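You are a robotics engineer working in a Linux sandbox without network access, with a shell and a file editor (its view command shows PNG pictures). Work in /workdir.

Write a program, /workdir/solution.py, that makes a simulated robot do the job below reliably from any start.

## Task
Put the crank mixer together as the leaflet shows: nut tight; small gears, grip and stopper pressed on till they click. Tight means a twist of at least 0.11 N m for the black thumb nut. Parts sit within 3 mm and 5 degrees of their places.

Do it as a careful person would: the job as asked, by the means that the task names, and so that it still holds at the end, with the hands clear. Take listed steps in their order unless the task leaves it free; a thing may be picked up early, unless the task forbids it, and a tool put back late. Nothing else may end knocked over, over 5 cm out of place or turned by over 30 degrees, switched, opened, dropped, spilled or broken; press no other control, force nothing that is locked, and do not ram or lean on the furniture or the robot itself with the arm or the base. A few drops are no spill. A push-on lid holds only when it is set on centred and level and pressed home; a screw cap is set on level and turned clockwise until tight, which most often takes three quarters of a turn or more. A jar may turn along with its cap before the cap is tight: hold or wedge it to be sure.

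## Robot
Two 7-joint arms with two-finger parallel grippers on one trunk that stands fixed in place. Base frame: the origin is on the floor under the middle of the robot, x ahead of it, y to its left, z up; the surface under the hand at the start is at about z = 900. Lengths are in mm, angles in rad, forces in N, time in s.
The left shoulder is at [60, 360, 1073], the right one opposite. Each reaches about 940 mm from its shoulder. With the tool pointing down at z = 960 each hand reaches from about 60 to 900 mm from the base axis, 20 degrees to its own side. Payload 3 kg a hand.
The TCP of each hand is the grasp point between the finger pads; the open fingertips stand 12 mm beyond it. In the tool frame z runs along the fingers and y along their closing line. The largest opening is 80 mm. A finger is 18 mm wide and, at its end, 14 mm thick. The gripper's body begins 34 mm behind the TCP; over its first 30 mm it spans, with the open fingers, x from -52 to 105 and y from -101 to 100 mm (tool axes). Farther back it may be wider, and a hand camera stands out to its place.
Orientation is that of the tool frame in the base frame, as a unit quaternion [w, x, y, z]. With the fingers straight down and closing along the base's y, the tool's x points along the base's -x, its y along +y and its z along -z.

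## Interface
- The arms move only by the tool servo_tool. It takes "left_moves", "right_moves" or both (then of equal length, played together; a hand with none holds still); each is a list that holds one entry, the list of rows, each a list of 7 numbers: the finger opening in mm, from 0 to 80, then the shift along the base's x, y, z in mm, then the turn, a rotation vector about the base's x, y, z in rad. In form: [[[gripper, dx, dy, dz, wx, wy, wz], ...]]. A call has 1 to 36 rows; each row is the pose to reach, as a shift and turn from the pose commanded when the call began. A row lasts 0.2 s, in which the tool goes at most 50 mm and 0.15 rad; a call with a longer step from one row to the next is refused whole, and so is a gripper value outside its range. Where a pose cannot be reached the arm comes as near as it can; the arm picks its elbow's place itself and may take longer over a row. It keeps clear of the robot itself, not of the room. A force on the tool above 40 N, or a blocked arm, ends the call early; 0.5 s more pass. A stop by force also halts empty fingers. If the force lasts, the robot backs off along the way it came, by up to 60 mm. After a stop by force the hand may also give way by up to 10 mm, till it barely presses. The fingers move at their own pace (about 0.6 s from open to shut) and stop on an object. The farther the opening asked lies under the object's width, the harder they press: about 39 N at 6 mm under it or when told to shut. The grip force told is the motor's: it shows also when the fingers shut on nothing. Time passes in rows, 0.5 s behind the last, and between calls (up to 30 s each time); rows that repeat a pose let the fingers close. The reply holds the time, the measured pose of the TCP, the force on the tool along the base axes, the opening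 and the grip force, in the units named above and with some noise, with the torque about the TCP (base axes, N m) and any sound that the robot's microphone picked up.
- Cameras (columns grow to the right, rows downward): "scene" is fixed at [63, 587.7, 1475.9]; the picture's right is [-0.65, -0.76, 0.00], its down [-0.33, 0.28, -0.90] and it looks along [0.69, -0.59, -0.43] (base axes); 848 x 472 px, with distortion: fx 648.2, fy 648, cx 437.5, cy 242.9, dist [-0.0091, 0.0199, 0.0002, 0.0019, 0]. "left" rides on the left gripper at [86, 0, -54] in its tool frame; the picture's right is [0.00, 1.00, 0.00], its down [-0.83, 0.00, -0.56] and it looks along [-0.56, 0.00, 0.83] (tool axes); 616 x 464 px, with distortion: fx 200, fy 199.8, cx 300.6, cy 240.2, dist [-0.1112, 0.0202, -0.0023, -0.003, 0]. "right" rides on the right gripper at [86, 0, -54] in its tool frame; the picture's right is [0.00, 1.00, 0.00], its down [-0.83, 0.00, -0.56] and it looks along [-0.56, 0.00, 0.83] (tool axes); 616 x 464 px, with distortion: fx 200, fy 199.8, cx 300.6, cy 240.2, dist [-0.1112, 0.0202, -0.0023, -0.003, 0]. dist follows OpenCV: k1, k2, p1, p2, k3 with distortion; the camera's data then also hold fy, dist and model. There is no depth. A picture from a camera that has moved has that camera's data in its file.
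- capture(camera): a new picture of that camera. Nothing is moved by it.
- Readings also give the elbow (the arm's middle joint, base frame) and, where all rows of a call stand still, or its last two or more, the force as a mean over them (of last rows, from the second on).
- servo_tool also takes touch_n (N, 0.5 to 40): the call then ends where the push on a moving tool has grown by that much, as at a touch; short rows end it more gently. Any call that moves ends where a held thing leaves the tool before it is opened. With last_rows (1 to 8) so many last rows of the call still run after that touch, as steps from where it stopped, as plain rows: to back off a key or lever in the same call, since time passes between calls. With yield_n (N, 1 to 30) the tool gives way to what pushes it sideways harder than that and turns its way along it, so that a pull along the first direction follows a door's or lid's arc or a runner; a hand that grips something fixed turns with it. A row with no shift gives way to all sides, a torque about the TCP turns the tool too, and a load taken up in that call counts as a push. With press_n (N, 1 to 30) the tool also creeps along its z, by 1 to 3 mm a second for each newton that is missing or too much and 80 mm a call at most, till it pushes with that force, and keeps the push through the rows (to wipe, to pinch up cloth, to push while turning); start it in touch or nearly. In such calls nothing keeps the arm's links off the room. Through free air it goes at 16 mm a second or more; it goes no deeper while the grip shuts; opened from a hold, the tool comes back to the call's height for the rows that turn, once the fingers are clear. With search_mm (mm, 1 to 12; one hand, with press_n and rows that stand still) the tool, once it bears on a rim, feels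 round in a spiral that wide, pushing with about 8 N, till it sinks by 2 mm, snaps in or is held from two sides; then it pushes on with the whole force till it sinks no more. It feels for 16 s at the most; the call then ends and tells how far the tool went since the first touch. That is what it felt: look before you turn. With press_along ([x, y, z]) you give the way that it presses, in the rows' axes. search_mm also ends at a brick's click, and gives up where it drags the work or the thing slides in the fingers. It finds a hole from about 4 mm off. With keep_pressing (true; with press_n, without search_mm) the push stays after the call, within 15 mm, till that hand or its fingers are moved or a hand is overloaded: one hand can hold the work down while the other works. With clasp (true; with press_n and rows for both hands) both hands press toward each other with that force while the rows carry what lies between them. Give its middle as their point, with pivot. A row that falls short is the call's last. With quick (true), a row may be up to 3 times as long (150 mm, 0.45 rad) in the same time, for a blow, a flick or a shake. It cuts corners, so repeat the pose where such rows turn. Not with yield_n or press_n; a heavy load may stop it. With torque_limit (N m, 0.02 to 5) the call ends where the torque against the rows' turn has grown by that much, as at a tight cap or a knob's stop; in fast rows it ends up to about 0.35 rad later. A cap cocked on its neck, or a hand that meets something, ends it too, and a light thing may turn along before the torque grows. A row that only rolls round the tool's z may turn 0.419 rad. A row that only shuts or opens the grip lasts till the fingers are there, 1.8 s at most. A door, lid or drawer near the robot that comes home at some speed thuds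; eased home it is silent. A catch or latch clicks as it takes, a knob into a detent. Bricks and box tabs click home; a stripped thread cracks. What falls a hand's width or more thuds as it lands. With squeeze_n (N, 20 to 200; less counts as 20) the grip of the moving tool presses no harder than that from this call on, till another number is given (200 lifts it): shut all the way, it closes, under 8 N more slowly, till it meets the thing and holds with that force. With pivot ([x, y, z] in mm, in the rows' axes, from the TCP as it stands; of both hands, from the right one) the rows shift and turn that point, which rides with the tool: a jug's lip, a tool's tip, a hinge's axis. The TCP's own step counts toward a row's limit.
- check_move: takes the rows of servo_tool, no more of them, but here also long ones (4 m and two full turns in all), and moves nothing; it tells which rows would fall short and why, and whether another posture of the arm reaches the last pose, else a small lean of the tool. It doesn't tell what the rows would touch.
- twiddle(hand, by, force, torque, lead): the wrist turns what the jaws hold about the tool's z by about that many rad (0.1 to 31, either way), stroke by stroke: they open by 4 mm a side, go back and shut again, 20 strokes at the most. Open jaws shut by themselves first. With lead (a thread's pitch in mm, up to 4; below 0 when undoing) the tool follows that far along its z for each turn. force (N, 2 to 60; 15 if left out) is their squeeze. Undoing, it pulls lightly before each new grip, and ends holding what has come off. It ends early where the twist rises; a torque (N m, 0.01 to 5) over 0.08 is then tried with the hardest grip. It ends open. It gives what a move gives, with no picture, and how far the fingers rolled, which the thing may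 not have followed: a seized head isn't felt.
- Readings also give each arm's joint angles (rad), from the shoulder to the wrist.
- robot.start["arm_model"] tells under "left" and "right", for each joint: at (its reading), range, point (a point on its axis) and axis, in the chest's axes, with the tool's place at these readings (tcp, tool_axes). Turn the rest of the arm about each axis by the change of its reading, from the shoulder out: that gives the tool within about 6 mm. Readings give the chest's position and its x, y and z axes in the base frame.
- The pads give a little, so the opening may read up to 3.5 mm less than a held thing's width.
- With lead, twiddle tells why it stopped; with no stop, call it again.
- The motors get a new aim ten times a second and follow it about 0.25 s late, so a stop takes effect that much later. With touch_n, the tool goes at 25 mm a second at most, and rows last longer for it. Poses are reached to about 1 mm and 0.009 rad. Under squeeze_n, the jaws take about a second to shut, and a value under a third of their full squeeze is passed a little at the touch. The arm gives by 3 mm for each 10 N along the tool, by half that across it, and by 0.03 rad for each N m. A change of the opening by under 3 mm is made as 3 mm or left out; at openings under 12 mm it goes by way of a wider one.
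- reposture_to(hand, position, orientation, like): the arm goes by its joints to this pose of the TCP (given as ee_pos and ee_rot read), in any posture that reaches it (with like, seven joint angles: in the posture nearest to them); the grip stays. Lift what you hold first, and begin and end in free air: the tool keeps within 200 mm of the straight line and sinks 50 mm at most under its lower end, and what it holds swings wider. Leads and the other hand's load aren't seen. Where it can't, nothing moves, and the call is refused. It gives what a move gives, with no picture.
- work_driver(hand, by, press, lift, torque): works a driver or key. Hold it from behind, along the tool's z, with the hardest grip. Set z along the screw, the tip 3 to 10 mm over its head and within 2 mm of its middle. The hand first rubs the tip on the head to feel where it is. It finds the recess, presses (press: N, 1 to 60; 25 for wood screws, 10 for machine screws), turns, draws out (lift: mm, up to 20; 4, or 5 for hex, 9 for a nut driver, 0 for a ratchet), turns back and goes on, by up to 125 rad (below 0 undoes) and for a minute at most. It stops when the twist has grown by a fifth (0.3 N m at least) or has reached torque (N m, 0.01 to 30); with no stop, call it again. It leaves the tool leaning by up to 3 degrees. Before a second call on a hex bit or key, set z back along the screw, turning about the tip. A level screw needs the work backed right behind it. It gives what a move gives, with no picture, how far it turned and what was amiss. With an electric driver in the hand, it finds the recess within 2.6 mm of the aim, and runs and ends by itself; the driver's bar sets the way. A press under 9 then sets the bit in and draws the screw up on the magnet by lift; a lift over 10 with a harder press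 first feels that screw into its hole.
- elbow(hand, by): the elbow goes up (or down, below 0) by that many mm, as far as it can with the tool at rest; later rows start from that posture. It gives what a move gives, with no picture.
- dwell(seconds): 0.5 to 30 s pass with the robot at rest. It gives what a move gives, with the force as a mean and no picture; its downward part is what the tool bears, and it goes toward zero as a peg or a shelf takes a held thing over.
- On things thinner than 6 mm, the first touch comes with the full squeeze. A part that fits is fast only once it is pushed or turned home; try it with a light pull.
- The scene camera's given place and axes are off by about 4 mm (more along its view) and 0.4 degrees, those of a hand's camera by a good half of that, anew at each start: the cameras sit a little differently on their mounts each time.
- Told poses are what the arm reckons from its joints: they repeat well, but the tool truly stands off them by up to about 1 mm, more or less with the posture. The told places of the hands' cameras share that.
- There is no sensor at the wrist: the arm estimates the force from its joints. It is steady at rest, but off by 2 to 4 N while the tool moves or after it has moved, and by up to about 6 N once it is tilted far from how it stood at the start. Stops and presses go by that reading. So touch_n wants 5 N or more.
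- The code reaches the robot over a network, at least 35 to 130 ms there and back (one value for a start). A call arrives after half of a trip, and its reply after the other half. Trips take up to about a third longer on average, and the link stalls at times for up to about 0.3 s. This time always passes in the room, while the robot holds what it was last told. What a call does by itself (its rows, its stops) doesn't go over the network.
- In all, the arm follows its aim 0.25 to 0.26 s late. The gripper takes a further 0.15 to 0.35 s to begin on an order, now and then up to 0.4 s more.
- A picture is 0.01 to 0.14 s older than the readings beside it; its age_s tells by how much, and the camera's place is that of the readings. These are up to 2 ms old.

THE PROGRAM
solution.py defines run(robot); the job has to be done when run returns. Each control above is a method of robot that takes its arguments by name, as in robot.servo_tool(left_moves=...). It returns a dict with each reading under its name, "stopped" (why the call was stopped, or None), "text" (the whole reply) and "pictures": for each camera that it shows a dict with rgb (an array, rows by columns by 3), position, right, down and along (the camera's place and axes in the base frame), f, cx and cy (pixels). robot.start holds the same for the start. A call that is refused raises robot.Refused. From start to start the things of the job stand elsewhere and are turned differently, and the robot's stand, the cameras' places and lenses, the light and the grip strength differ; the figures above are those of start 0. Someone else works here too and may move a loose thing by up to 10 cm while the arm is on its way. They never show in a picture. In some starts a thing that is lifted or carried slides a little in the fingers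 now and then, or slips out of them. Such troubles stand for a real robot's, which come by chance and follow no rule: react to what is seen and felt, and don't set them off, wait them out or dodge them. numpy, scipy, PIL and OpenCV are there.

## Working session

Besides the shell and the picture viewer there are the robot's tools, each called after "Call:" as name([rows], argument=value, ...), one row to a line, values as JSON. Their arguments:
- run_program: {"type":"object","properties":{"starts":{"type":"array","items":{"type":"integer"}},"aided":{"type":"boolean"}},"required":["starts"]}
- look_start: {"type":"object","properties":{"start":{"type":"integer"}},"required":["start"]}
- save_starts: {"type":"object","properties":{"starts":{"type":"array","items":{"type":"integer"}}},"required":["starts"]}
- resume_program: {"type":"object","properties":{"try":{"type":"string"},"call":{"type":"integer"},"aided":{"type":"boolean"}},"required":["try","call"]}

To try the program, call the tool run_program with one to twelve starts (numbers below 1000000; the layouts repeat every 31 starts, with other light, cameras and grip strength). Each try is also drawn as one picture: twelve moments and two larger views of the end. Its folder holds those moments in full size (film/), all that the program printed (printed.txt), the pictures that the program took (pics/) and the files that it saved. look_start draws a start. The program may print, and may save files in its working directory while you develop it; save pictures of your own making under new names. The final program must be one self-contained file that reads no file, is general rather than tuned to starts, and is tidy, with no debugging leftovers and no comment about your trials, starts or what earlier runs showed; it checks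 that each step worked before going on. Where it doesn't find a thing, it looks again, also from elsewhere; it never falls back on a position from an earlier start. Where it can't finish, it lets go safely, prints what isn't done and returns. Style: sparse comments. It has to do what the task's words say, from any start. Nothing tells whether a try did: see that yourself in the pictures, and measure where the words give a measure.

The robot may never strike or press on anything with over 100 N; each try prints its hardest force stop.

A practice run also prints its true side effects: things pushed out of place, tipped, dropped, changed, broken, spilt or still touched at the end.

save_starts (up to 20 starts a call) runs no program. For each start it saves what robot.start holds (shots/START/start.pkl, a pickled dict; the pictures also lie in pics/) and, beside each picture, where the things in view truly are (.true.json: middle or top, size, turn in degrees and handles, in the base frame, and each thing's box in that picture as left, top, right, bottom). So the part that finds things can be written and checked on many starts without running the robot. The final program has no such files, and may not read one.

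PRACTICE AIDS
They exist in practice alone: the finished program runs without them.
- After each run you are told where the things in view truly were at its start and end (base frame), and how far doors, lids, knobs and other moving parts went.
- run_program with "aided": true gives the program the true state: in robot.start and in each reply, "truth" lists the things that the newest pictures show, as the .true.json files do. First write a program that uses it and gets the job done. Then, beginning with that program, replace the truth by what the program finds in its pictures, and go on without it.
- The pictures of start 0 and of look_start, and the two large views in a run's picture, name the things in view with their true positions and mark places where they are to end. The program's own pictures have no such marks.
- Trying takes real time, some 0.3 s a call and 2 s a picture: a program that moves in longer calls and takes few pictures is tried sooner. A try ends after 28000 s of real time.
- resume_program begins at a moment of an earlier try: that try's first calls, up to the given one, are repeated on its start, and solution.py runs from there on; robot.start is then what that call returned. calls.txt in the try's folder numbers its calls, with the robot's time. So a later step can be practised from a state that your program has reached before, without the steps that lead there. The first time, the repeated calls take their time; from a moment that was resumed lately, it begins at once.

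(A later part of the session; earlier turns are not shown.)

```bash
cd /workdir; sed -n 421,840p src/d_job.py
```

```text
        arm.jaws(opening)
        if self.load:
            self.load.held, self.load = None, None
        arm.go(raised(arm.stance, rise))

    def pick(self, arm, part, stance):
        self.use(arm)
        arm.opening = part.opening
        lift = max(part.shape.height + 30 - part.grip, 25)
        self.travel(arm, raised(stance, lift), descend=False)
        for below in (0, 12):
            before, view = part.pose, arm.look()
            if not below:
                self.check_jar(view, 3)
            if self.track_part(part, view) > 8:
                raise Trouble('it has been moved')
            stance[:2] = (part.pose @ before.inv())(stance[:3])[:2]
            stance[3] += wrap(part.pose.yaw - before.yaw, np.pi) * (part.across or before.lies)
            arm.go(raised(stance, lift - below))
        self.close_on(arm, stance, part.gripped)

        # The fingers centre the part, and square it if it has flat sides.
        held = arm.tool.inv() @ part.pose
        level = tool_at(np.r_[0, 0, 0, stance[3:]])
        yaw = stance[3] + QUARTER + np.pi * round((part.pose.yaw - stance[3] - QUARTER) / np.pi)
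        part.held = Pose(held.p * (1, 0, 1), level.R.T @ (turn(UP * yaw) if part.shape is COVER else part.pose.R))
        self.load, part.taken, arm.holding, arm.clicked = part, stance, True, False
        self.keep_hold(part, arm.look())

    def put_down(self, arm, part, stance):
        goal = tool_at(stance) @ part.reference[0]
        self.travel(arm, raised(stance, 30))
        self.track_hold(part, arm.look())
        if not goal.tipped:
            stance = carrying(part.held, np.r_[goal.p[:2], self.board.top], stance[3])
        arm.go(raised(stance, 27))
        if not self.lower(arm, stance) and part.shape is BEATER:
            raise Trouble('it does not come to rest')
        pose = arm.tool @ part.held
        part.pose = upright(*pose(part.shape.middle)[:2], self.board.top, pose.yaw) @ part.shape.resting(goal.tipped)
        self.let_go(arm, arm.width + 12, pose(part.shape.corners)[:, 2].max() + 32 - stance[2])
        if goal.tipped:
            self.track_part(part, arm.look())

    def lower(self, arm, stance, onto=True):
        """Lowers the load till it rests, feeling for the hole if it is held up; says whether it arrived."""
        stance = stance.copy()
        for force in (7, 11, 12):
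            if force == 12:
                arm.press(8, search_mm=3)
                stance[:2] = arm.tool.p[:2]
            arm.go(raised(stance, -8 * onto), touch_n=force)
            trace('lower', arm, arm.tool.p[2] - stance[2])  # DEV
            if arm.tool.p[2] - stance[2] < 2.2:
                return True
        return False

    def bring_over(self, arm, part):
        """Carries the part to just above its seat, and gives the stance in which it is let go."""
        def aim():
            options = self.fittings(arm, part, part.held, self.obstacles(), arm.stance[3], -1)
            if not options:
                raise Trouble('there is no way to its seat with this hold')
            return options[0][1]

        clear = self.clear_height(part)
        for _ in range(3):
            self.travel(arm, raised(aim(), clear - part.release), descend=False)
            if self.check_aim(arm, part) < 8:
                break
        else:
            raise Lost('the mixer does not stay in place')
        if arm.stance[2] - aim()[2] > part.entry - part.release + 12:
            arm.go(raised(aim(), clear - part.release), raised(aim(), part.entry - part.release))
            self.check_aim(arm, part)
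        stance = aim()
        arm.go(raised(stance, part.entry - part.release))
        return stance

    def check_aim(self, arm, part):
        view = arm.look()
        if self.track_hold(part, view) and part.shape is NUT:
            raise Trouble('it has slid in the fingers')
        if part is self.lid:
            self.check_jar(view, 1.4)
            return 0
        moved = self.track_mixer(view)
        if part is self.grip:
            self.track_crank(view)
        return moved

    def fit(self, part):
        if not self.lid.fitted:
            self.place_jar()
        remedies = [self.shift, self.lay_ready, self.shift] * bool(part.pose.tipped) + [self.shift, self.place_jar]
        while not (plan := self.plan(part, part.pose)):
            if not remedies:
                raise Lost('no hand can bring it to its seat')
            remedies.pop(0)(part)
        arm, stance = plan
        trace(f'plan {part.shape.name} {stance.round(2)}', arm)  # DEV
        self.pick(arm, part, stance)
        for _ in range(2):
            stance = self.bring_over(arm, part)
            note_aim(part, self.seat(part), arm)  # DEV
            if self.lower(arm, stance, onto=part.shape is not PINION):
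                break
            arm.go(raised(arm.stance, 12))
        else:
            raise Lost('it does not go onto its seat')
        part.fitted = True
        if part is self.nut:
            self.base = upright(*(arm.tool @ part.held).p[:2], self.board.top, self.base.yaw)
            self.unscrewed = 2 * np.pi * THREAD / LEAD + 0.15
            self.screw(arm)
        else:
            self.let_go(arm, min(79, part.width + 10), part.shape.height + 22 - part.grip + TIP)

    def shift(self, part):
        """Moves a part to a spot from where it can be fitted. A tipped one is also turned up by a quarter turn."""
        if part.across:
            return self.drag_part(part)
        pose, cloud = part.pose, self.obstacles()
        for arm in sorted(self.arms, key=lambda arm: norm(arm.shoulder - pose.p)):
            for _, stance in self.grasps(arm, part, pose, [LEAN_OVER] if pose.tipped else TILTS, cloud)[:2]:
                as_lying = upright(*stance[:4]) @ Pose((-16, 0, 0), turn((0, QUARTER, 0)))
                goal = self.free_stance(arm, part, tool_at(stance).inv() @ (as_lying if pose.tipped == INVERTED else pose))
                if goal is not None:
                    self.pick(arm, part, stance)
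                    return self.put_down(arm, part, goal)

    def lay_ready(self, part):
        """Lays a toppled part where and how a hand can lean over its top."""
        shape, start, cloud = part.shape, part.pose, self.obstacles(part)
        if not start.lies:
            return
        holds = [(arm, stance) for arm in self.arms for _, stance in self.grasps(arm, part, start, TILTS, cloud)[:4]]
        spots = self.board.spots(25, shape.span + 15)
        for spot in spots[np.argsort(norm(spots - start.p) + spots[:, 0])]:
            for heading in QUARTER * np.array([0, 0.5, -0.5, 1, -1]):
                goal, *askew = (upright(*spot, heading + a) @ shape.resting(LYING) for a in (0, 0.12, -0.12))
                if off_path(cloud, goal.p, goal(shape.height * UP)).min() < shape.radius + 8:
                    continue
                for arm, stance in holds:
                    laid = np.r_[(goal @ start.inv())(stance[:3]), stance[3] + heading - start.yaw, stance[4]]
                    options = self.rated(arm, [laid], part.opening, cloud, 2.5, 30, 0)
                    if options and all(self.grasps(arm, part, pose, [LEAN_OVER], cloud) for pose in askew):
                        self.pick(arm, part, stance)
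                        return self.put_down(arm, part, options[0][1])

    def drag_part(self, part):
        """Slides a flat part along under the fingertips."""
        start, cloud = part.pose, self.obstacles(part)
        room = min(part.shape.radius + 2, norm((cloud - start.p)[:, :2]).min() - 1)
        goal = next((pose for pose in self.open_spots(part)
                     if off_path(cloud, start.p, pose.p).min() > room and self.plan(part, pose)), None)
        if not goal:
            return
        tops = [(x, y, 17) for x, y in ((0, 30), (0, -30), (-17, 0))] if part is self.cover else [(0, -22, 8)]
        stances = [fingertips(start(top), heading, tilt) for top in tops for heading in HEADINGS for tilt in (*TILTS, 0.45)]
        arm, stance = self.best_stance(stances, 0, cloud, 3, goal.p - start.p)
        self.use(arm)
        arm.opening = 0
        self.travel(arm, raised(stance, 60))
        if self.track_part(part, arm.look()) > 8:
            raise Trouble('it has been moved')
        stance[:3] += part.pose.p - start.p
        arm.go(raised(stance, 22))
        arm.go(raised(stance, -4), touch_n=6)
        arm.press(6, way=goal.p - part.pose.p)
        trace('dragged', arm, arm.tool.p[2] - stance[2])  # DEV
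        arm.go(raised(arm.stance, 60))
        part.pose = goal
        self.track_part(part, arm.look())

    def place_jar(self, blocked=None):
        """Slides the mixer to where both hands work over it and have room beside it, if it doesn't stand so."""
        for _ in range(3):
            here = self.base.p
            spots = np.vstack([here, self.board.spots(4, JAR.radius + 10)])
            cost = norm(spots - here)
            for arm in self.arms:
                cost += 40 * np.maximum(0, norm((spots - arm.shoulder)[:, :2]) - SPAN)
                cost += 3 * np.maximum(0, norm((spots - arm.shoulder)[:, :2]) + 14 * (arm.side > 0) - SPAN)
            for part in self.parts:
                if not part.fitted and part.pose.lies:
                    cost += 12 * np.maximum(0, 185 - norm(spots - part.pose(part.flank[0])))
                elif not part.fitted and part.shape is not BEATER:
                    cost += (15 if part is blocked else 4) * np.maximum(0, 128 - norm(spots - part.pose.p))
            cloud = self.obstacles(JAR, *[part for part in self.parts if part.fitted])
            free = (i for i in np.argsort(cost) if not i or off_path(cloud, here, spots[i]).min() > JAR.radius + 2)
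            best = next(free)
            if cost[0] - cost[best] < 100:
                return
            self.drag_jar(spots[best])

    def drag_jar(self, goal):
        """By its rim or, once the lid is on, by the top of the lid's post."""
        if self.lid.fitted:
            top = self.nut if self.nut.fitted else self.lid
            width, stances = top.width, [fingertips(self.base((0, 0, 130)), h, tilt) for h in HEADINGS for tilt in TILTS[:3]]
        else:
            width, stances = 3.2, [fingertips(self.base.p + turn(UP * a) @ (58.5, 0, 70), a + side)
                                   for a in HEADINGS for side in (QUARTER, -QUARTER)]
        cloud = self.obstacles(JAR, *[part for part in self.parts if part.fitted and part.shape not in (BEATER, GRIP)])
        arm, stance = self.best_stance(stances, 34, cloud, 4, goal - self.base.p)
        self.use(arm)
        arm.opening = 34
        self.travel(arm, raised(stance, 45), descend=False)
        before = self.base.p
        if self.track_mixer(arm.look()) > 8:
            return
        stance[:3] += self.base.p - before
        arm.go(raised(stance, 28))
        self.close_on(arm, stance, width)
        arm.go(stance + np.r_[goal - self.base.p, 0, 0], touch_n=15)
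        self.base = self.base.moved((arm.tool.p - stance[:3]) * (1, 1, 0))
        self.let_go(arm, 34, 45)
        self.track_mixer(arm.look())

    def surround_nut(self, arm):
        """Opens the fingers, winds the wrist back and sets them round the nut."""
        arm.ease()
        arm.jaws(34)
        heading = arm.bearing(self.base.p) + arm.roll_range[1]
        height = self.nut.seat.p[2] + self.nut.grip + 1.5 + self.unscrewed * LEAD / (2 * np.pi)
        if norm(arm.tool.p - self.base((0, 0, height))) > 10:
            self.travel(arm, np.r_[self.base((0, 0, height + 20)), heading, 0])
        arm.roll(heading - arm.stance[3])
        arm.go(np.r_[self.base((0, 0, height)), heading, 0])

    def screw(self, arm):
        """One stroke of the wrist down the nut's thread."""
        stroke = min(self.unscrewed, arm.stance[3] - arm.bearing(self.base.p) - arm.roll_range[0])
        arm.roll(-stroke, press_n=4)
        self.unscrewed -= stroke
        trace(f'stroke {self.unscrewed:.1f}', arm, arm.tool.p[2] - self.board.top)  # DEV

    def tighten(self):
        """Screws the nut down, then turns on till the wrist feels the twist. Bearing down keeps the jar from turning."""
        arm = self.active
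        for _ in range(24):
            self.surround_nut(arm)
            if self.unscrewed > 0:
                arm.shut_on(self.nut.width)
                self.screw(arm)
                continue
            start = arm.stance
            idle = arm.mean_twist()
            arm.go(start)
            arm.shut_on(self.nut.width)
            twist = arm.mean_twist(press_n=7) - idle
            trace(f'twist {twist:.3f} idle {idle:.3f}', arm, arm.tool.p[2] - self.board.top)  # DEV
            if twist >= TIGHT:
                return self.let_go(arm, 34)
            self.unscrewed = 1.5 * (twist < TIGHT / 2)
        raise Trouble('it does not come tight')

    def press_home(self, part):
        """Presses on the part's top with the shut fingers till it clicks."""
        arm = self.active
        top = self.seat(part)((0, 0, part.shape.height + TIP))
        stances = [np.r_[top, heading, 0] for heading in arm.stance[3] + HEADINGS]
        cloud = self.obstacles()
        options = self.rated(arm, stances, 0, cloud[norm((cloud - top)[:, :2]) > 12], 0.5, 10, arm.stance[3])
        if not options:
            raise Trouble('there is no room to press it')
        stance = options[0][1]
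        arm.jaws(0)
        self.travel(arm, raised(stance, 12)) if abs(stance[3] - arm.stance[3]) > 0.1 else arm.go(raised(stance, 12))
        arm.go(raised(stance, -4), touch_n=6)
        trace('top', arm, arm.tool.p[2] - stance[2])  # DEV
        if -2 < arm.tool.p[2] - stance[2] < 8:
            for force in (20, 30):
                if not arm.clicked:
                    arm.press(force)
                    trace(f'press {force}', arm, arm.tool.p[2] - stance[2])  # DEV
            if not arm.clicked:
                arm.go(raised(arm.stance, -8), touch_n=6)
        arm.go(raised(stance, 25))
        if not arm.clicked:
            raise Trouble('it did not click')

    def seen_fitted(self, part, view):
        self.track_mixer(view)
        if part is self.crank:
            self.track_crank(view)
        shape, others = part.shape, self.things(part)
        pose = settle(shape, self.seat(part), [view], others, reach=2, swing=QUARTER / 2 if shape is BEATER else 0.1)
        fit = quality(shape, pose, [view], others)
        note(f'fitted {fit + (shape is not BEATER and likeness(view, shape, pose)):.2f}', shape, pose, view, others)  # DEV
        return fit > 0.14 if shape is BEATER else fit + likeness(view, shape, pose) > 0.45

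    def finish(self, part):
        if part is self.nut:
            self.tighten()
        if not (self.seen_fitted(part, self.active.look()) or self.seen_fitted(part, self.look_from(QUARTER / 2))):
            part.fitted = False
            raise Lost('it is not on its seat')
        if part.clicks:
            self.press_home(part)
        part.done = True

    def assemble(self, part):
        if not part.fitted:
            self.fit(part)
        self.finish(part)

    def look_from(self, heading):
        """A picture of the mixer from aslant above, which also shows the near edge of the jar's foot."""
        arm = self.active
        arm.opening = 79
        self.travel(arm, np.r_[self.base.p + turn(UP * heading) @ (-40, 0, 190), heading, 0])
        return arm.look()

    def inspect(self):
        """Measures from two sides how the lid and the crank are turned; gives the way from the lid's axis to the jar's."""
        offsets, yaws = [], []
        for heading in sorted((-QUARTER / 2, QUARTER / 2), key=lambda heading: abs(heading - self.active.stance[3])):
            view = self.look_from(heading)
            self.track_mixer(view)
            yaws.append((self.base.yaw, self.track_crank(view)))
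            others = self.things(JAR)
            jar = settle(FOOT, self.base, [view], others)
            note('foot', JAR, jar, view, others)  # DEV
            if quality(FOOT, jar, [view], others) > 0.3:
                offsets.append((jar.p - self.base.p) * (1, 1, 0))
        lid, crank = np.mean(np.unwrap(yaws, axis=0), 0)
        self.rebase(upright(*self.base.p, lid))
        self.crank_turn = wrap(crank - lid)
        if self.lid_turn < -0.7 * LID_PLAY:
            self.lid_turn = -LID_PLAY
        return np.mean(offsets or [np.zeros(3)], 0)

    def nudge(self, part, stances, by, shift=0.0):
        """Grips a fitted part in one of the stances, turns it about the mixer's axis and shifts it."""
        arm, stance = self.best_stance(stances, part.opening, self.obstacles(), 1.5)
        self.use(arm)
        arm.opening = part.opening
        self.travel(arm, raised(stance, 22))
        self.close_on(arm, stance, part.width)
        arm.go(*[np.r_[self.base.p + turn(UP * by * k) @ (stance[:3] - self.base.p) + shift * k, stance[3] + by * k, stance[4]]
                 for k in (1 / 3, 2 / 3, 1)], touch_n=15)
        self.let_go(arm, part.width + 12, 35)

    def square_up(self):
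        """The lid has play on the jar, and turning the nut drags it and the crank round: both are set straight."""
        for angle, distance in np.linspace((0.025, 1.0), (0.043, 2.5), 7):
            offset = self.inspect()
            swing = self.grip.fitted * (self.crank_turn + self.lid_turn / 2)
            trace(f'square lid {np.degrees(self.lid_turn):.1f} crank {np.degrees(self.crank_turn):.1f} offset {offset}', self.active)  # DEV
            if abs(self.lid_turn) > angle or norm(offset) > distance:
                stances = [np.r_[self.base((0, y, 116)), self.base.yaw + side, 0]
                           for y in (0, 12, 25) for side in (QUARTER, -QUARTER)]
                self.nudge(self.cover, stances, -self.lid_turn, offset)
            elif abs(swing) > angle:
                stances = [np.r_[self.seat(self.grip)((0, 0, self.grip.grip)), heading, 0] for heading in HEADINGS]
                self.nudge(self.grip, stances, -swing)
            else:
                return
        if self.grip.fitted:
            raise Trouble('the lid and the crank do not stay straight')

    def recover(self):
        """Frees the hand after a step that failed, and looks afresh where something is not as it was."""
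        arm, part = self.active, self.load
        if part and arm.holding and not part.fitted:
            stance = None if part.shape is BEATER else self.free_stance(arm, part, part.held)
            self.put_down(arm, part, part.taken if stance is None else stance)
        elif part:
            part.upset = self.unsure = True
            self.let_go(arm, part.opening)
        if self.unsure:
            self.survey()
            self.unsure = False

    def persist(self, name, tries, step, *arguments):
        for _ in range(tries):
            try:
                self.recover()
                return step(*arguments)
            except Trouble as trouble:
                print(f'{name}: {trouble}')
                self.unsure |= isinstance(trouble, Lost)
        raise Trouble(f'gave up on the {name}')

    def carry_out(self):
        self.prepare()
        for part in self.parts:
            self.persist(part.shape.name, 8, self.assemble, part)
            if part in (self.nut, self.parts[-1]):
                self.persist('alignment', 3, self.square_up)

    def withdraw(self):
        """Sets down whatever is still held, and takes the hand away."""
        arm = self.active
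        try:
            if self.load:
                if arm.holding:
                    arm.go(raised(arm.stance, self.board.top - arm.stance[2]), touch_n=7)
                self.let_go(arm, self.load.opening)
            if arm:
                self.park(arm)
        except Trouble as trouble:
            print(f'The hand is not clear: {trouble}')


def run(robot):
    job = Job(robot)
    try:
        job.carry_out()
        print('The mixer is assembled.')
    except (Trouble, robot.Refused) as trouble:
        print(f'Stopped: {trouble}. Not fitted:', ', '.join(part.shape.name for part in job.parts if not part.done) or 'none')
    job.withdraw()
```

```bash
cd /workdir; cat src/a_geometry.py
```

```text
"""Assembles the crank mixer. Parts are found by fitting their shapes to the hand cameras' pictures."""
import copy

import cv2
import numpy as np
from scipy.spatial import ConvexHull
from scipy.spatial.transform import Rotation

QUARTER = np.pi / 2
UP = np.array([0.0, 0.0, 1.0])
HEADINGS = np.arange(24) * np.pi / 12
STANDING, LYING, INVERTED = range(3)
COUNTER = 900.0


class Trouble(Exception):
    """A step did not work."""


class Lost(Trouble):
    """Something is not where it was thought to be."""


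# ---------------------------------------------------------------- geometry

def turn(vector):
    return Rotation.from_rotvec(vector).as_matrix()


def rotvec(matrix):
    return Rotation.from_matrix(matrix).as_rotvec()


def wrap(angle, period=2 * np.pi):
    return (angle + period / 2) % period - period / 2


def norm(v):
    return np.linalg.norm(v, axis=-1)


def lattice(*axes):
    return np.stack(np.meshgrid(*axes, indexing='ij'), -1).reshape(-1, len(axes))


def around(reach, step):
    n = int(reach / step + 0.5)
    return np.arange(-n, n + 1) * step


def off_path(points, a, b):
    """Level distance of the points from the line from a to b."""
    way, points = (b - a)[:2], points[..., :2] - a[:2]
    return norm(points - np.clip(points @ way / (way @ way + 1e-9), 0, 1)[..., None] * way)


class Pose:
    def __init__(self, p=(0, 0, 0), R=np.eye(3)):
        self.p, self.R = np.array(p, float), R

    def __call__(self, points):
        return np.asarray(points, float) @ self.R.T + self.p

    def __matmul__(self, other):
        return Pose(self(other.p), self.R @ other.R)

    def inv(self):
        return Pose(-self.p @ self.R, self.R.T)

    def moved(self, shift):
        return Pose(self.p + shift, self.R)

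    @property
    def yaw(self):
        return np.arctan2(self.R[1, 0] - self.R[0, 1], self.R[0, 0] + self.R[1, 1])

    @property
    def tipped(self):
        """In quarter turns: STANDING, LYING or INVERTED."""
        return round(np.arccos(np.clip(self.R[2, 2], -1, 1)) / QUARTER)

    @property
    def lies(self):
        return self.tipped == LYING


def upright(x, y, z, yaw=0.0):
    return Pose((x, y, z), turn(UP * yaw))


class Solid:
    """A convex piece of a shape, with sample points along its edges."""

    def __init__(self, corners, paint, step=1.5):
        hull = ConvexHull(corners)
        self.corners, self.paint, self.step = hull.points[hull.vertices], paint, step
        self.planes = np.unique(hull.equations.round(4), axis=0)
        faces, samples = hull.equations[:, :3], []
        for i, (triangle, neighbours) in enumerate(zip(hull.simplices, hull.neighbors)):
            for k, j in enumerate(neighbours):
                if j > i and faces[i] @ faces[j] < 0.9999:
                    a, b = hull.points[np.delete(triangle, k)]
                    n = int(norm(b - a) / step) + 1
                    samples += [np.r_[a + (b - a) * (m + 0.5) / n, (b - a) / norm(b - a), faces[i], faces[j]]
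                                for m in range(n)]
        self.edges = np.array(samples)

    def crossing(self, points, eye):
        """Whether each line from a point to the eye meets the solid: before the point, and at all."""
        way = eye - points
        way /= norm(way)[:, None]
        gap = -(points @ self.planes[:, :3].T + self.planes[:, 3] + 0.15)
        slope = way @ self.planes[:, :3].T
        t = gap / np.where(abs(slope) < 1e-9, 1e-9, slope)
        enter, leave = np.where(slope < 0, t, -1e9).max(1), np.where(slope >= 0, t, 1e9).min(1)
        return (enter < leave) & (leave > 0), enter < leave

    def distance(self, points):
        return (points @ self.planes[:, :3].T + self.planes[:, 3]).max(-1)


def circle(r, z, x=0, y=0, n=None):
    n = n or int(np.clip(3 * r, 20, 64))
    a = np.arange(n) * 2 * np.pi / n
    return np.c_[x + r * np.cos(a), y + r * np.sin(a), np.full(n, z)]


def lathe(paint, *profile, x=0, y=0):
    widest = max(r for r, _ in profile)
    n = int(np.clip(3 * widest, 20, 64))
    return Solid(np.vstack([circle(r, z, x, y, n) for r, z in profile]), paint, 1.5 + widest / 25)


def box(paint, xs, ys, zs):
    return Solid(lattice(xs, ys, zs), paint, 2.5)


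def rod(paint, a, b, r):
    way = np.subtract(b, a) / norm(np.subtract(b, a))
    side = np.cross(way, [0.3, 0.8, 0.5])
    side /= norm(side)
    ring = circle(r, 0, n=8)[:, :2] @ [side, np.cross(way, side)]
    return Solid(np.vstack([ring + a, ring + b]), paint, 3)


def ring(r, z, x=0, y=0):
    """The rim of a hole in a face that looks up, as edge samples."""
    points = circle(r, z, x, y, int(np.clip(4 * r, 20, 100)))
    return np.c_[points, np.cross(UP, points - [x, y, z]) / r]


def line(a, b):
    a, b = np.array(a, float), np.array(b, float)
    n = int(norm(b - a))
    return np.array([np.r_[a + (b - a) * (m + 0.5) / n, (b - a) / norm(b - a)] for m in range(n)])


class Shape:
    """Solids and marks (edges drawn on them). period: the turn after which it looks the same, 0 if it is round."""

    def __init__(self, name, paint, solids, marks=(), period=0.0):
        self.name, self.paint, self.solids, self.period = name, paint, solids, period
        self.marks = np.vstack([np.zeros((0, 6)), *marks])
        self.corners = np.vstack([s.corners for s in solids] + [self.marks[:, :3]])
        self.radius, self.height = norm(self.corners[:, :2]).max(), self.corners[:, 2].max()
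        self.centre = (self.corners.min(0) + self.corners.max(0)) / 2
        self.size = norm(self.corners - self.centre).max() if solids else 0
        painted = np.vstack([s.corners for s in solids if s.paint == paint] or [self.corners])
        self.middle = (painted.min(0) + painted.max(0)) / 2
        self.girth, self.span = np.ptp(painted[:, :2], axis=0).min() / 2, max(self.radius, self.height / 2)
        self.disc = len(painted) > 100 and not self.middle[:2].round().any()
        self.edges = np.vstack([np.zeros((0, 12))] + [s.edges for s in solids])
        self.owner = np.repeat(np.arange(len(solids)), [len(s.edges) for s in solids])
        points = np.vstack([self.edges[:, :3], self.corners])
        self.cloud = points[np.unique((points / 3).round(), axis=0, return_index=True)[1]]

    def joined(self, pieces):
        """This shape with others set on it, each at a shift."""
        solids = [Solid(solid.corners + shift, solid.paint, solid.step) for shape, shift in pieces for solid in shape.solids]
        marks = [shape.marks + np.r_[shift, 0, 0, 0] for shape, shift in pieces]
        return Shape(self.name, self.paint, self.solids + solids, [self.marks, *marks], self.period)

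    def resting(self, tipped):
        """Its pose on the plane z = 0 with its middle over the origin; lying, its top points along x."""
        R = turn((0, tipped * QUARTER, 0))
        return Pose(-np.r_[R[:2] @ self.middle, (self.corners @ R[2]).min()], R)

    def hides(self, pose, points, eye):
        back = pose.inv()
        points, eye, hidden = back(points), back(eye), np.zeros(len(points), bool)
        way = points - eye
        near = norm(np.cross(way, self.centre - eye)) < self.size * norm(way)
        if near.any():
            hidden[near] = np.any([s.crossing(points[near], eye)[0] for s in self.solids], 0)
        return hidden

    def outline(self, eye):
        """Points and directions of the edges that stand out as seen from the eye, in the shape's frame."""
        e = self.edges
        way = eye - e[:, :3]
        turning = (way * e[:, 6:9]).sum(1) * (way * e[:, 9:]).sum(1) < 0
        e, owner = e[turning], self.owner[turning]
        outside, keep = e[:, :3] + 0.2 * (e[:, 6:9] + e[:, 9:]), np.ones(len(e), bool)
        tone = np.array([s.paint for s in self.solids])[owner]
        for i, solid in enumerate(self.solids):
            before, at_all = solid.crossing(outside, eye)
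            keep &= (owner == i) | ~np.where(tone == solid.paint, at_all, before)
        found = np.vstack([self.marks[~self.hides(Pose(), self.marks[:, :3], eye)], e[keep, :6]])
        return found[:, :3], found[:, 3:]


# The parts' own dimensions, each with its foot at z = 0 and turned as in the finished mixer.
PIN_Y, THROW, FILLER_X = 27.0, 52.0, -45.0


def beater_core(y=0, foot=0):
    profiles = [(6, 0), (6, 30)], [(3.5, 30), (3.5, 97), (2, 99)], [(6, 60), (6, 77)]
    return [lathe('metal', *np.add(profile, (0, foot)), y=y) for profile in profiles]


def beater_wires():
    bends = [(6, 5), (17, 5), (23, 11), (23, 45), (6, 62)]
    wires = []
    for angle in QUARTER * (np.arange(4) + 0.5):
        path = [(r * np.cos(angle), r * np.sin(angle), z) for r, z in bends]
        wires += [rod('metal', a, b, 1.2) for a, b in zip(path, path[1:])]
    return wires


def jar_with(beaters):
    solids = [lathe('teal', (63, 0), (63, 5))]
    for i, y in enumerate((-PIN_Y, PIN_Y)):
        solids += beater_core(y, 9) if i < beaters else [lathe('metal', (2.8, 9), (2.8, 35), (1.5, 37), y=y)]
    return Shape('jar', 'teal', solids, [ring(58.3, 92), ring(62, 91)], 2 * np.pi if beaters == 1 else np.pi)


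JARS = [jar_with(beaters) for beaters in range(3)]
JAR = JARS[0]
FOOT = Shape('jar foot', 'teal', JAR.solids[:1], [ring(60.5, 5.2)])
GLASS = Shape('jar wall', 'glass', [lathe('glass', (r, 0), (r, 92)) for r in (58.5, 62)])
BEATER = Shape('beater', 'metal', beater_core() + beater_wires(), period=QUARTER)
PEG = Shape('peg', 'wood', [lathe('wood', (3, 0), (3, 22))])
LID = Shape('lid', 'white', [lathe('white', (64, 7.5), (64, 12)), lathe('white', (56, 0), (56, 8)),
                             lathe('metal', (3.7, 12), (3.7, 52.5), (2.5, 54)),
                             box('white', (22, 25), (-40, 40), (12, 24)), box('white', (-25, -22), (-40, 40), (12, 24))],
            [ring(4.5, 12, y=-PIN_Y), ring(4.5, 12, y=PIN_Y), ring(8.5, 12, x=FILLER_X)], 2 * np.pi)
PINION = Shape('small gear', 'red', [lathe('red', (9.5, 0), (9.5, 8)), lathe('red', (7, 8), (7, 12.2), (6.2, 13))],
               [ring(3.6, 13)])
WHEEL = Shape('large gear', 'yellow', [lathe('yellow', (18.7, 0), (18.7, 8)), lathe('yellow', (9.2, 8), (9.2, 17.5)),
                                       lathe('yellow', (7, 17.5), (7, 29.3), (6.3, 30))], [ring(3.9, 30)])
COVER = Shape('cover', 'teal', [box('teal', (-29, 29), (-45, 45), (0, 17))], [ring(9.7, 17)], np.pi)
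CRANK = Shape('crank', 'white', [lathe('white', (12, 0), (12, 11)), box('white', (-8, 8), (-THROW, 0), (0, 8)),
                                 lathe('white', (8, 0), (8, 8), y=-THROW),
                                 lathe('metal', (3.9, 8), (3.9, 24), (2.8, 25), y=-THROW)], [ring(7.5, 11)], 2 * np.pi)
NUT = Shape('nut', 'black', [lathe('black', (11, 0), (11, 13), (8.8, 16))])
GRIP = Shape('grip', 'red', [lathe('red', (8.3, 0), (8.3, 18)), lathe('red', (8.3, 18), (11, 22), (11, 28), (7, 32))])
CRANK_WITH_GRIP = CRANK.joined([(GRIP, (0, -THROW, 8))])
STOPPER = Shape('stopper', 'teal', [lathe('teal', (7.6, 0), (7.6, 7)), lathe('teal', (10.3, 7), (10.3, 19), (8.5, 21))])

FINGER = Shape('finger', 'black', [box('black', (-9.5, 9.5), (0.5, 15), (-7, 12)), Solid(np.vstack([
    lattice((-9.5, 9.5), (9, 16), (4,)), lattice((-11, 11), (13, 30), (-18, -38))]), 'white')])
PALM = Shape('palm', 'white', [box('white', (-33, 33), (-101, 101), (-100, -37))])
BODY = Shape('hand', 'white', [box('white', (-52, 40), (-101, 101), (-100, -34)),
                               box('white', (40, 108), (-30, 30), (-100, -34))])
WRIST = lathe('white', (48, -260), (48, -100))
JAWS = Shape('jaws', 'white', [], [line(np.multiply(a, (1, s, 1)), np.multiply(b, (1, s, 1))) for s in (1, -1) for a, b in (
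    ((8.2, 49.66, -3.4), (8.2, 49.66, 8.6)), ((8.2, 54.98, -3.4), (8.2, 54.98, 8.6)), ((8.2, 42, 10.5), (8.2, 53.5, 10.5)),
    ((7.2, 49, -4.55), (-8.8, 49, -4.55)), ((-9.8, 42, -4.6), (-9.8, 47.5, -4.6)), ((8.2, 57.3, -6.4), (8.2, 66, -19.9)),
    ((8.2, 67.17, -23), (8.2, 67.17, -31)), ((-9.8, 48.59, -5.9), (-9.8, 54.39, -16.9)))])
```

```bash
cd /workdir; cat src/b_vision.py; cat dev/t.py
```

```text
# ---------------------------------------------------------------- vision

WOOD = np.array([0.22, -0.32, 5.05])  # log red/green, log blue/green, log brightness


class View:
    """A hand camera's picture, with the hand as it stood."""

    def __init__(self, picture, mount, tool, width):
        self.focal = np.array([picture['f'], picture.get('fy', picture['f'])])
        self.centre = np.array([picture['cx'], picture['cy']]) - 0.5
        self.dist = np.array(picture.get('dist', np.zeros(5)), float)
        self.rgb = picture['rgb'].astype(np.float32)
        self.tool = tool
        self.hand = [(PALM, tool)] + [(FINGER, tool @ upright(0, s * width / 2, 0, (1 - s) * QUARTER)) for s in (1, -1)]
        self.remount(mount)
        smooth = cv2.GaussianBlur(self.rgb, (0, 0), 0.7)
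        mixed = smooth @ np.float32([[0.25, 0.8, 0.3], [0.4, -0.8, 0.3], [0.15, 0, -0.6]])
        level = cv2.GaussianBlur(smooth.max(2), (0, 0), 2.5)[..., None] + 50
        gx, gy = (cv2.Scharr(mixed, -1, *d, scale=1 / 32) / level for d in ((1, 0), (0, 1)))
        self.tensor = np.dstack([(gx * gx).sum(2), (gx * gy).sum(2), (gy * gy).sum(2)])
        self.grain = max(0.008, 2.2 * np.sqrt(np.median(self.tensor[..., 0] + self.tensor[..., 2])))
        grid = lattice(np.arange(0, smooth.shape[1], 5), np.arange(0, 5 * smooth.shape[0] // 6, 5))
        grid = grid[(abs(self.hit(grid, COUNTER + 50)[:, :2] - (700, 0)) < (200, 430)).all(1)]
        self.paints = paints(smooth, grid)

    def remount(self, mount):
        self.camera = self.tool @ mount
        self.eye = self.camera.p

    def distort(self, q):
        k1, k2, p1, p2, k3 = self.dist
        x, y = q[..., 0], q[..., 1]
        r2 = x * x + y * y
        k = 1 + r2 * (k1 + r2 * (k2 + r2 * k3))
        return np.stack([x * k + 2 * p1 * x * y + p2 * (r2 + 2 * x * x), y * k + p1 * (r2 + 2 * y * y) + 2 * p2 * x * y], -1)

    def pixel(self, points):
        q = (points - self.eye) @ self.camera.R
        q = q[..., :2] / np.maximum(q[..., 2:], 1e-3)
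        return np.where(norm(q)[..., None] < 2.0, self.distort(np.clip(q, -2, 2)) * self.focal + self.centre, -99)

    def hit(self, pixels, z):
        aim = q = (np.asarray(pixels, float) - self.centre) / self.focal
        for _ in range(20):
            q = q + aim - self.distort(q)
        way = np.concatenate([q, np.ones_like(q[..., :1])], -1) @ self.camera.R.T
        return self.eye + way * ((z - self.eye[2]) / np.minimum(way[..., 2], -1e-3))[..., None]

    def inside(self, pixels, margin=4):
        return ((pixels > margin) & (pixels < np.array(self.rgb.shape[1::-1]) - margin - 1)).all(-1)

    def shows(self, points, others=()):
        free = self.inside(self.pixel(points))
        for shape, pose in [*self.hand, *others]:
            free[free] = ~shape.hides(pose, points[free], self.eye)
        return free

    def cover(self, things, but=None):
        """The pixels that these shapes cover, but for their solids of one paint."""
        image = np.zeros(self.rgb.shape[:2], np.uint8)
        for shape, pose in things:
            for solid in shape.solids:
                pixels = self.pixel(pose(solid.corners))
                pixels = pixels[pixels[:, 0] != -99]
                if solid.paint != but and len(pixels) > 2:
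                    cv2.fillConvexPoly(image, cv2.convexHull(np.int32(8 * pixels)), 1, shift=3)
        return image

    def contrast(self, pixels, normals):
        """Strength of the picture's edges across and along the given normals."""
        t = sample(self.tensor, pixels)
        x, y = normals[..., 0], normals[..., 1]
        across = np.maximum(t[..., 0] * x * x + 2 * t[..., 1] * x * y + t[..., 2] * y * y, 0)
        return np.sqrt(across), np.sqrt(np.maximum(t[..., 0] + t[..., 2] - across, 0))

    def agreement(self, pixels, normals):
        across, along = self.contrast(pixels, normals)
        return (across - along) / (across + along + self.grain)


def paints(rgb, work):
    """Masks of the colours, judged against the wood among the work area's pixels so that the light doesn't matter."""
    log = np.log(rgb + 10)
    tones = np.dstack([log[..., 0] - log[..., 1], log[..., 2] - log[..., 1], log.max(2)])
    wood = tones[work[:, 1], work[:, 0]]
    wood = np.vstack([WOOD, wood[(abs(wood - WOOD) < (0.15, 0.16, 0.7)).all(1)]])
    a, b, light = np.moveaxis(tones - np.median(wood, 0), 2, 0)
    hue = b + 1.5 * a  # glare doesn't change it for wood
    masks = {'wood': (abs(a) < 0.1) & (abs(b) < 0.13) & (light > -0.5),
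             'red': (hue > 0.2) & (a > 0.05), 'yellow': (hue < -0.12) & (a > -0.28) & (b < 0.12), 'teal': a < -0.3,
             'white': (abs(a + 0.17) < 0.14) & (b > 0.15) & (light > -0.6),
             'black': (abs(a + 0.12) < 0.2) & (b > 0.05) & (light < -0.7)}
    return {name: mask.astype(np.float32) for name, mask in masks.items()}


def told_camera(picture):
    u, _, vt = np.linalg.svd(np.array([picture['right'], picture['down'], picture['along']], float).T)
    return Pose(picture['position'], u @ vt)


def sample(image, pixels):
    flat = pixels.reshape(-1, 2).astype(np.float32)
    rows = np.pad(flat, ((0, -len(flat) % 1024 or 1024), (0, 0))).reshape(-1, 1024, 2)
    values = cv2.remap(image, rows, None, cv2.INTER_LINEAR).reshape(-1, *image.shape[2:])
    return values[:len(flat)].reshape(pixels.shape[:-1] + image.shape[2:])


def edges_in(view, shape, pose, others=()):
    """The shape's visible edges: points in its own frame, and their normals in the picture."""
    points, ways = shape.outline(pose.inv()(view.eye))
    free = view.shows(pose(points), others)
    points, ways = points[free], ways[free]
    step = view.pixel(pose(points + 0.1 * ways)) - view.pixel(pose(points))
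    return points, step[:, ::-1] * [1, -1] / (norm(step)[:, None] + 1e-9)


def quality(shape, pose, views, others=()):
    scores = [np.zeros(8)]
    for view in views:
        points, normals = edges_in(view, shape, pose, others)
        scores.append(view.agreement(view.pixel(pose(points)), normals))
    return float(np.concatenate(scores).mean())


def scan(shape, poses, shifts, views, others=()):
    """The pose, among the given ones moved by each of the shifts, whose edges agree best with the pictures."""
    best = (-1, poses[0])
    for pose in poses:
        total, count = np.zeros(len(shifts)), 8
        for view in views:
            points, normals = edges_in(view, shape, pose, others)
            some = slice(None, None, len(points) // 160 + 1)
            total += view.agreement(view.pixel(pose(points[some]) + shifts[:, None]), normals[some]).sum(1)
            count += len(points[some])
        if total.max() / count > best[0]:
            best = (total.max() / count, pose.moved(shifts[total.argmax()]))
    return best[1]


def refine(shape, pose, views, spread, others=(), frame=None, blurs=(2.0, 1.3, 0.9, 0.9)):
    """Draws the shape's edges onto the pictures' edges. spread: how far it may shift and turn along the frame's axes."""
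    frame = frame or Pose(pose.p)
    spread, start, state = np.array(spread, float), pose, np.zeros(6)
    offsets = around(6, 0.5)

    def placed(s):
        change = s * spread
        return frame @ Pose(change[:3], turn(change[3:])) @ frame.inv() @ start

    for blur in blurs:
        pose, slopes, profiles = placed(state), [], []
        for view in views:
            points, normals = edges_in(view, shape, pose, others)
            pixels = view.pixel(pose(points))
            slopes.append(np.stack([((view.pixel(placed(state + d)(points)) - pixels) * normals).sum(1) / 0.01
                                    for d in np.eye(6) * 0.01], 1))
            across, along = view.contrast(pixels[:, None] + offsets[:, None] * normals[:, None], normals[:, None])
            strength = np.maximum(across - 0.5 * along, 0) ** 2
            profiles.append(strength / (strength.max(1, keepdims=True) + view.grain ** 2))
        slopes, profiles, step = np.vstack(slopes), np.vstack(profiles), np.zeros(6)
        for _ in range(12):
            pull = profiles * np.exp(-0.5 * ((offsets - (slopes @ step)[:, None]) / blur) ** 2)
            weight = pull.sum(1) / (pull.sum(1) + 1.5 * blur)
            aim = pull @ offsets / (pull.sum(1) + 1e-9)
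            step = np.linalg.solve(slopes.T * weight @ slopes + np.eye(6), slopes.T @ (weight * aim) - state)
        state = state + step
    return placed(state)


def calibrate(views):
    """Where the camera really sits on its mount, from pictures that show the open fingers."""
    pose, camera, views = views[0].tool, views[0].camera, [copy.copy(view) for view in views]
    for view in views:
        view.camera, view.eye, view.hand = camera, camera.p, []
    for reach, step in ((1.0, 1.0), (0.2, 0.3)):
        shifts = lattice(around(5 * reach, step), around(5 * reach, step), around(10 * reach, 1.5 * step))
        pose = scan(JAWS, [pose], shifts @ camera.R.T, views)
    pose = refine(JAWS, pose, views, (1.3, 1.3, 3, 0.004, 0.004, 0.004), frame=camera)
    return pose.inv() @ camera


class Board:
    """The wooden board: its height is where both cameras agree on its outline."""

    def __init__(self, views):
        ground = lattice(np.arange(400, 1000, 4), np.arange(-560, 560, 4)).reshape(150, -1, 2)

        def wood(z):
            points = np.dstack([ground, np.full(ground.shape[:2], z)])
            return [sample(v.paints['wood'], v.pixel(points)) > 0.5 for v in views]

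        def overlap(z):
            masks = wood(z)
            return np.all(masks, 0).sum() / (np.any(masks, 0).sum() + 1)

        self.top = float(max(np.arange(COUNTER, COUNTER + 130, 3), key=overlap))
        mask = cv2.morphologyEx(np.any(wood(self.top), 0).astype(np.uint8), cv2.MORPH_OPEN, np.ones((7, 7)))
        count, labels, stats, _ = cv2.connectedComponentsWithStats(mask)
        if count < 2 or stats[1:, 4].max() < 5000:
            raise Trouble('the board is not in sight')
        inside = ground[labels == 1 + stats[1:, 4].argmax()]
        self.low, self.high = np.percentile(inside, [0.3, 99.7], axis=0)
        self.middle = (self.low + self.high) / 2
        self.clutter = ground[~np.all(wood(self.top), 0) & self.holds(ground, 15)]

    def holds(self, xy, margin=0):
        return np.all((xy[..., :2] > self.low + margin) & (xy[..., :2] < self.high - margin), -1)

    def spots(self, step, margin):
        xy = lattice(*(np.arange(a + margin, b - margin, step) for a, b in zip(self.low, self.high)))
        return np.c_[xy, np.full(len(xy), self.top)]


def stencil(view, shape, pose):
    """The shape's coloured pixels and a band round the whole shape."""
    whole = view.cover([(shape, pose)])
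    inner = whole * (1 - view.cover([(shape, pose)], shape.paint))
    size = 2 * int(2 + np.sqrt(inner.sum()) / 14) + 1
    return inner, cv2.dilate(inner, cv2.getStructuringElement(cv2.MORPH_ELLIPSE, (size, size))) * (1 - whole)


def likeness(view, shape, pose, others=()):
    """The share of the shape's colour where it would show, less the share right beside it."""
    free = 1 - view.cover([*view.hand, *others])
    inner, band = (mask * free for mask in stencil(view, shape, pose))
    paint = view.paints[shape.paint]
    return (paint * inner).sum() / (inner.sum() + 10) - (paint * band).sum() / (band.sum() + 10)


def evidence(view, shape, pose, others=()):
    return likeness(view, shape, pose, others) + quality(shape, pose, [view], others)


def slide(view, shape, pose, paint, reach):
    """Moves the shape, level, to where its outline best holds the painted pixels. Gives the match and the pose."""
    inner, band = stencil(view, shape, pose)
    if inner.sum() < 15:
        return -1, pose
    x, y, w, h = cv2.boundingRect(inner + band)
    pattern = np.float32(inner / inner.sum() - band / band.sum())[y:y + h, x:x + w]
    reach = int(reach * max(w, h)) + 2
    match = cv2.matchTemplate(np.pad(paint, reach)[y:y + h + 2 * reach, x:x + w + 2 * reach], pattern, cv2.TM_CCORR)
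    _, score, _, at = cv2.minMaxLoc(match)
    middle = pose(shape.middle)
    return score, pose.moved(view.hit(view.pixel(middle) + at - reach, middle[2]) - middle)


def settle(shape, pose, views, others=(), reach=2.5, swing=0.1):
    """The exact place of a shape that rests about at this pose."""
    free = shape.period or pose.lies
    axis, radius = (Pose(pose(shape.middle)), shape.span) if pose.lies else (Pose(pose.p), shape.radius)
    turns = around(swing, min(0.15, 2.0 / radius)) if free else [0]
    shifts = lattice(around(reach, max(0.7, reach / 5)), around(reach, max(0.7, reach / 5)), [0])
    pose = scan(shape, [axis @ upright(0, 0, 0, a) @ axis.inv() @ pose for a in turns], shifts, views, others)
    return refine(shape, pose, views, (2, 2, 0.02, 1e-4, 1e-4, 0.06 if free else 1e-4), others)


def find_painted(shape, view, board, z, others=(), tipped=STANDING):
    """Places where the shape may rest at this height, the likeliest first."""
    rest = shape.resting(tipped)
    height = z + rest(shape.middle)[2]
    turns = HEADINGS if rest.lies else np.arange(0, shape.period, 0.1) if shape.period and not shape.disc else [0]
    paint = view.paints[shape.paint] * (1 - view.cover([*view.hand, *others]))
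    rows, columns = np.nonzero(paint)
    paint[rows, columns] = board.holds(view.hit(np.c_[columns, rows], height), -10)
    _, _, stats, centres = cv2.connectedComponentsWithStats(paint.astype(np.uint8))
    found = []
    for area, centre in zip(stats[1:, 4], centres[1:]):
        poses = [upright(*view.hit(centre, height)[:2], z, a) @ rest for a in turns]
        if area < 0.15 * stencil(view, shape, poses[0])[0].sum():
            continue
        pose = max((slide(view, shape, pose, paint, 0.5) for pose in poses), key=lambda match: match[0])[1]
        score, pose = slide(view, shape, pose, paint, 0.1)
        if score > 0.35 and all(norm(pose.p - other.p) > shape.radius for other in found):
            found.append(settle(shape, pose, [view], others, swing=max(0.15, shape.disc * shape.period / 2)))
    return sorted(found, key=lambda pose: -likeness(view, shape, pose, others))


def find_beaters(views, board, others, lying):
    """Beaters have no colour of their own: they are where every view shows clutter along a line."""
    spots = board.spots(5 if lying else 2.5, 15)
    spots = spots[np.all([norm(spots - pose.p) > shape.radius + 10 for shape, pose in others], 0)]
    rests = [upright(0, 0, 0, a) @ BEATER.resting(lying) for a in (HEADINGS if lying else [0])]
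    glass = [(GLASS, pose) for shape, pose in others if shape is JAR]
    totals = np.zeros((len(rests), len(spots)))
    for view in views:
        busy = np.sqrt(view.tensor[..., 0] + view.tensor[..., 2])
        busy = cv2.GaussianBlur(busy / (busy + 2 * view.grain), (0, 0), 1)
        free = 1 - cv2.dilate(view.cover([*view.hand, *others, *glass]), np.ones((5, 5)))
        for total, rest in zip(totals, rests):
            points = spots[:, None] + rest(np.arange(3, 80, 8 if lying else 4)[:, None] * UP)
            behind = view.eye + (points - view.eye) * (view.eye[2] - board.top) / (view.eye[2] - points[..., 2:])
            pixels = view.pixel(points)
            shown = (sample(np.float32(free), pixels) > 0.9) & board.holds(behind, 10)
            total += (np.log(sample(busy, pixels) / 0.35 + 0.1) * shown).sum(1)
    found = []
    for _ in range(4):
        i, j = np.unravel_index(totals.argmax(), totals.shape)
        totals[:, norm(spots - spots[j]) < 35] = -np.inf
        seeds = [upright(*spots[j], a) @ rests[i] for a in (0, np.pi)[:1 + lying]]
        found += [settle(BEATER, seed, views, others, *((18, 0.2) if lying else (6, QUARTER / 2))) for seed in seeds]
    return found
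import json,sys,glob,pickle,time,re
for f in sorted(glob.glob('/workdir/src/[a-z]_*.py')): exec(compile(open(f).read(),f,'exec'))
np.set_printoptions(precision=2,suppress=True,linewidth=200)
NOM=Pose([85.75,0,-54.68],turn(np.radians([-26.8,-26.8,87.08])))
def lv(f,mount=None):
    r=pickle.load(open(f,'rb')); pic=list(r['pictures'].values())[0]
    if 'hand' in r: p,R,w=r['hand']; tool=Pose(p,R)
    else:
        tool=told_camera(pic)@NOM.inv(); w=80
    if mount is None: mount=Pose(*r['mount']) if 'mount' in r else NOM
    v=View(pic,mount,tool,w); v.truth=r.get('truth',[]); v.name=f.split('/')[-1][:-4]; v.rep=r; return v
NAMES={'mixer jar':JAR,'wire beater':BEATER,'geared lid':LID,'large yellow gear':WHEEL,'gear cover':COVER,'white crank':CRANK,'small red gear':PINION,'black thumb nut':NUT,'red crank grip':GRIP,'teal stopper':STOPPER}
def tposes(T):
    out=[]
    for t in T:
        if t['name'] in NAMES:
            s=NAMES[t['name']]; P=upright(t['centre'][0],t['centre'][1],t['foot_top_z'][0],np.radians(t['yaw']+90))
            if s is CRANK: P=P@Pose((0,24,0))
            out.append((s,P))
    return out
def tile(v,items,size=300,others=(),centre=None,rad=None,raw=False,title=''):
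    s,P=items[0]; px=v.pixel(P(s.corners)); c=(px.min(0)+px.max(0))/2 if centre is None else np.array(centre); r=rad or np.ptp(px,axis=0).max()*0.62+4; k=size/(2*r)
    M=np.array([[-k,0,size/2+k*c[0]],[0,-k,size/2+k*c[1]]])
    im=cv2.warpAffine(v.rgb,M,(size,size),flags=cv2.INTER_CUBIC); im=np.clip(im,0,255).astype(np.uint8)[...,::-1].copy()
    if not raw:
      for i,(s,P) in enumerate(items):
        if s in (FINGER,PALM): pts=s.outline(P.inv()(v.eye))[0]
        else: pts,_=edges_in(v,s,P,others)
        for q in v.pixel(P(pts))@M[:,:2].T+M[:,2]: cv2.circle(im,(int(q[0]*8),int(q[1]*8)),8,[(255,0,0),(255,0,255),(0,255,0)][i%3],-1,cv2.LINE_AA,3)
    cv2.putText(im,title or v.name,(3,12),0,0.42,(0,255,255),1); return im
def sheet(ims,cols,out='pics/m.png'):
    ims=list(ims)
    while len(ims)%cols: ims.append(np.zeros_like(ims[0]))
    cv2.imwrite(out,np.vstack([np.hstack(ims[i:i+cols]) for i in range(0,len(ims),cols)]))
def mt(m): return np.r_[m.p,np.degrees(rotvec(m.R))]
def startview(n,h,mount=NOM):
    r=pickle.load(open(f'shots/{n}/start.pkl','rb'))
    v=View(r['pictures'][h],mount,Pose(r[h+'_ee_pos'],Rotation.from_quat(np.roll(r[h+'_ee_rot'],-1)).as_matrix()),80); v.name=f'{n}{h}'; v.truth=json.load(open(f'shots/{n}/pics/000_{h}.true.json'))['things']; return v
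def md(m): return mt(NOM.inv()@m)
class Ax:
    def __init__(s,xr,yr,size=640):
        s.im=np.full((size,size,3),255,np.uint8); s.o=np.array([xr[0],yr[1]]); s.k=np.array([size/(xr[1]-xr[0]),-size/(yr[1]-yr[0])])
        for t in np.arange(-4,4,.25):
            x,y=((t-s.o)*s.k).astype(int); cv2.line(s.im,(x,0),(x,size),(220,)*3); cv2.line(s.im,(0,y),(size,y),(220,)*3); cv2.putText(s.im,str(t),(x,size-3),0,.35,(0,0,0)); cv2.putText(s.im,str(t),(0,y),0,.35,(0,0,0))
    def plot(s,x,y,*a,c=(0,0,0),ms=2):
        for q in (np.c_[x,y]-s.o)*s.k: cv2.circle(s.im,tuple(map(int,q)),ms-1,c,-1)
def alltruth(n):
    T={}
    for h in ('left','right','scene'):
        for t in json.load(open(f'shots/{n}/pics/000_{h}.true.json'))['things']: T[t['name'],tuple(t['centre'])]=t
    return list(T.values())
COL={'wood':(60,130,190),'red':(0,0,255),'yellow':(0,255,255),'teal':(200,200,0),'white':(255,255,255),'black':(120,0,120)}
def painted(v):
    im=np.zeros(v.rgb.shape,np.uint8)
    for k,c in COL.items(): im[v.paints[k]>0]=c
    return im
def bgr(v): return v.rgb.astype(np.uint8)[...,::-1].copy()
SH={s.name:s for s in (JAR,BEATER,LID,PINION,WHEEL,COVER,CRANK,NUT,GRIP,STOPPER)}
def rv(run,n):
    v=lv(glob.glob(f'runs/{run}/p{n:03d}_*.pkl')[0]); v.things=[(SH[a],Pose(p,R)) for a,p,R in v.rep['things']]; v.T=tposes(v.truth); return v
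def tr(v,s): return [p for x,p in v.T if x is s]
```

```bash
cd /workdir; ls runs | tail -15; ls runs/028_127* | head -20; head -c 1500 runs/028_127*/calls.txt; echo; grep -v '^   #' runs/028_127*/log.txt | cut -c1-260 | head -80
```

```text
027_start121
027_start122
027_start123
028_start124
028_start125
028_start126
028_start127
028_start128
028_start129
028_start130
028_start131
028_start132
028_start133
028_start134
028_start135
ls: cannot access 'runs/028_127*': No such file or directory
head: cannot open 'runs/028_127*/calls.txt' for reading: No such file or directory
grep: runs/028_127*/log.txt: No such file or directory
```

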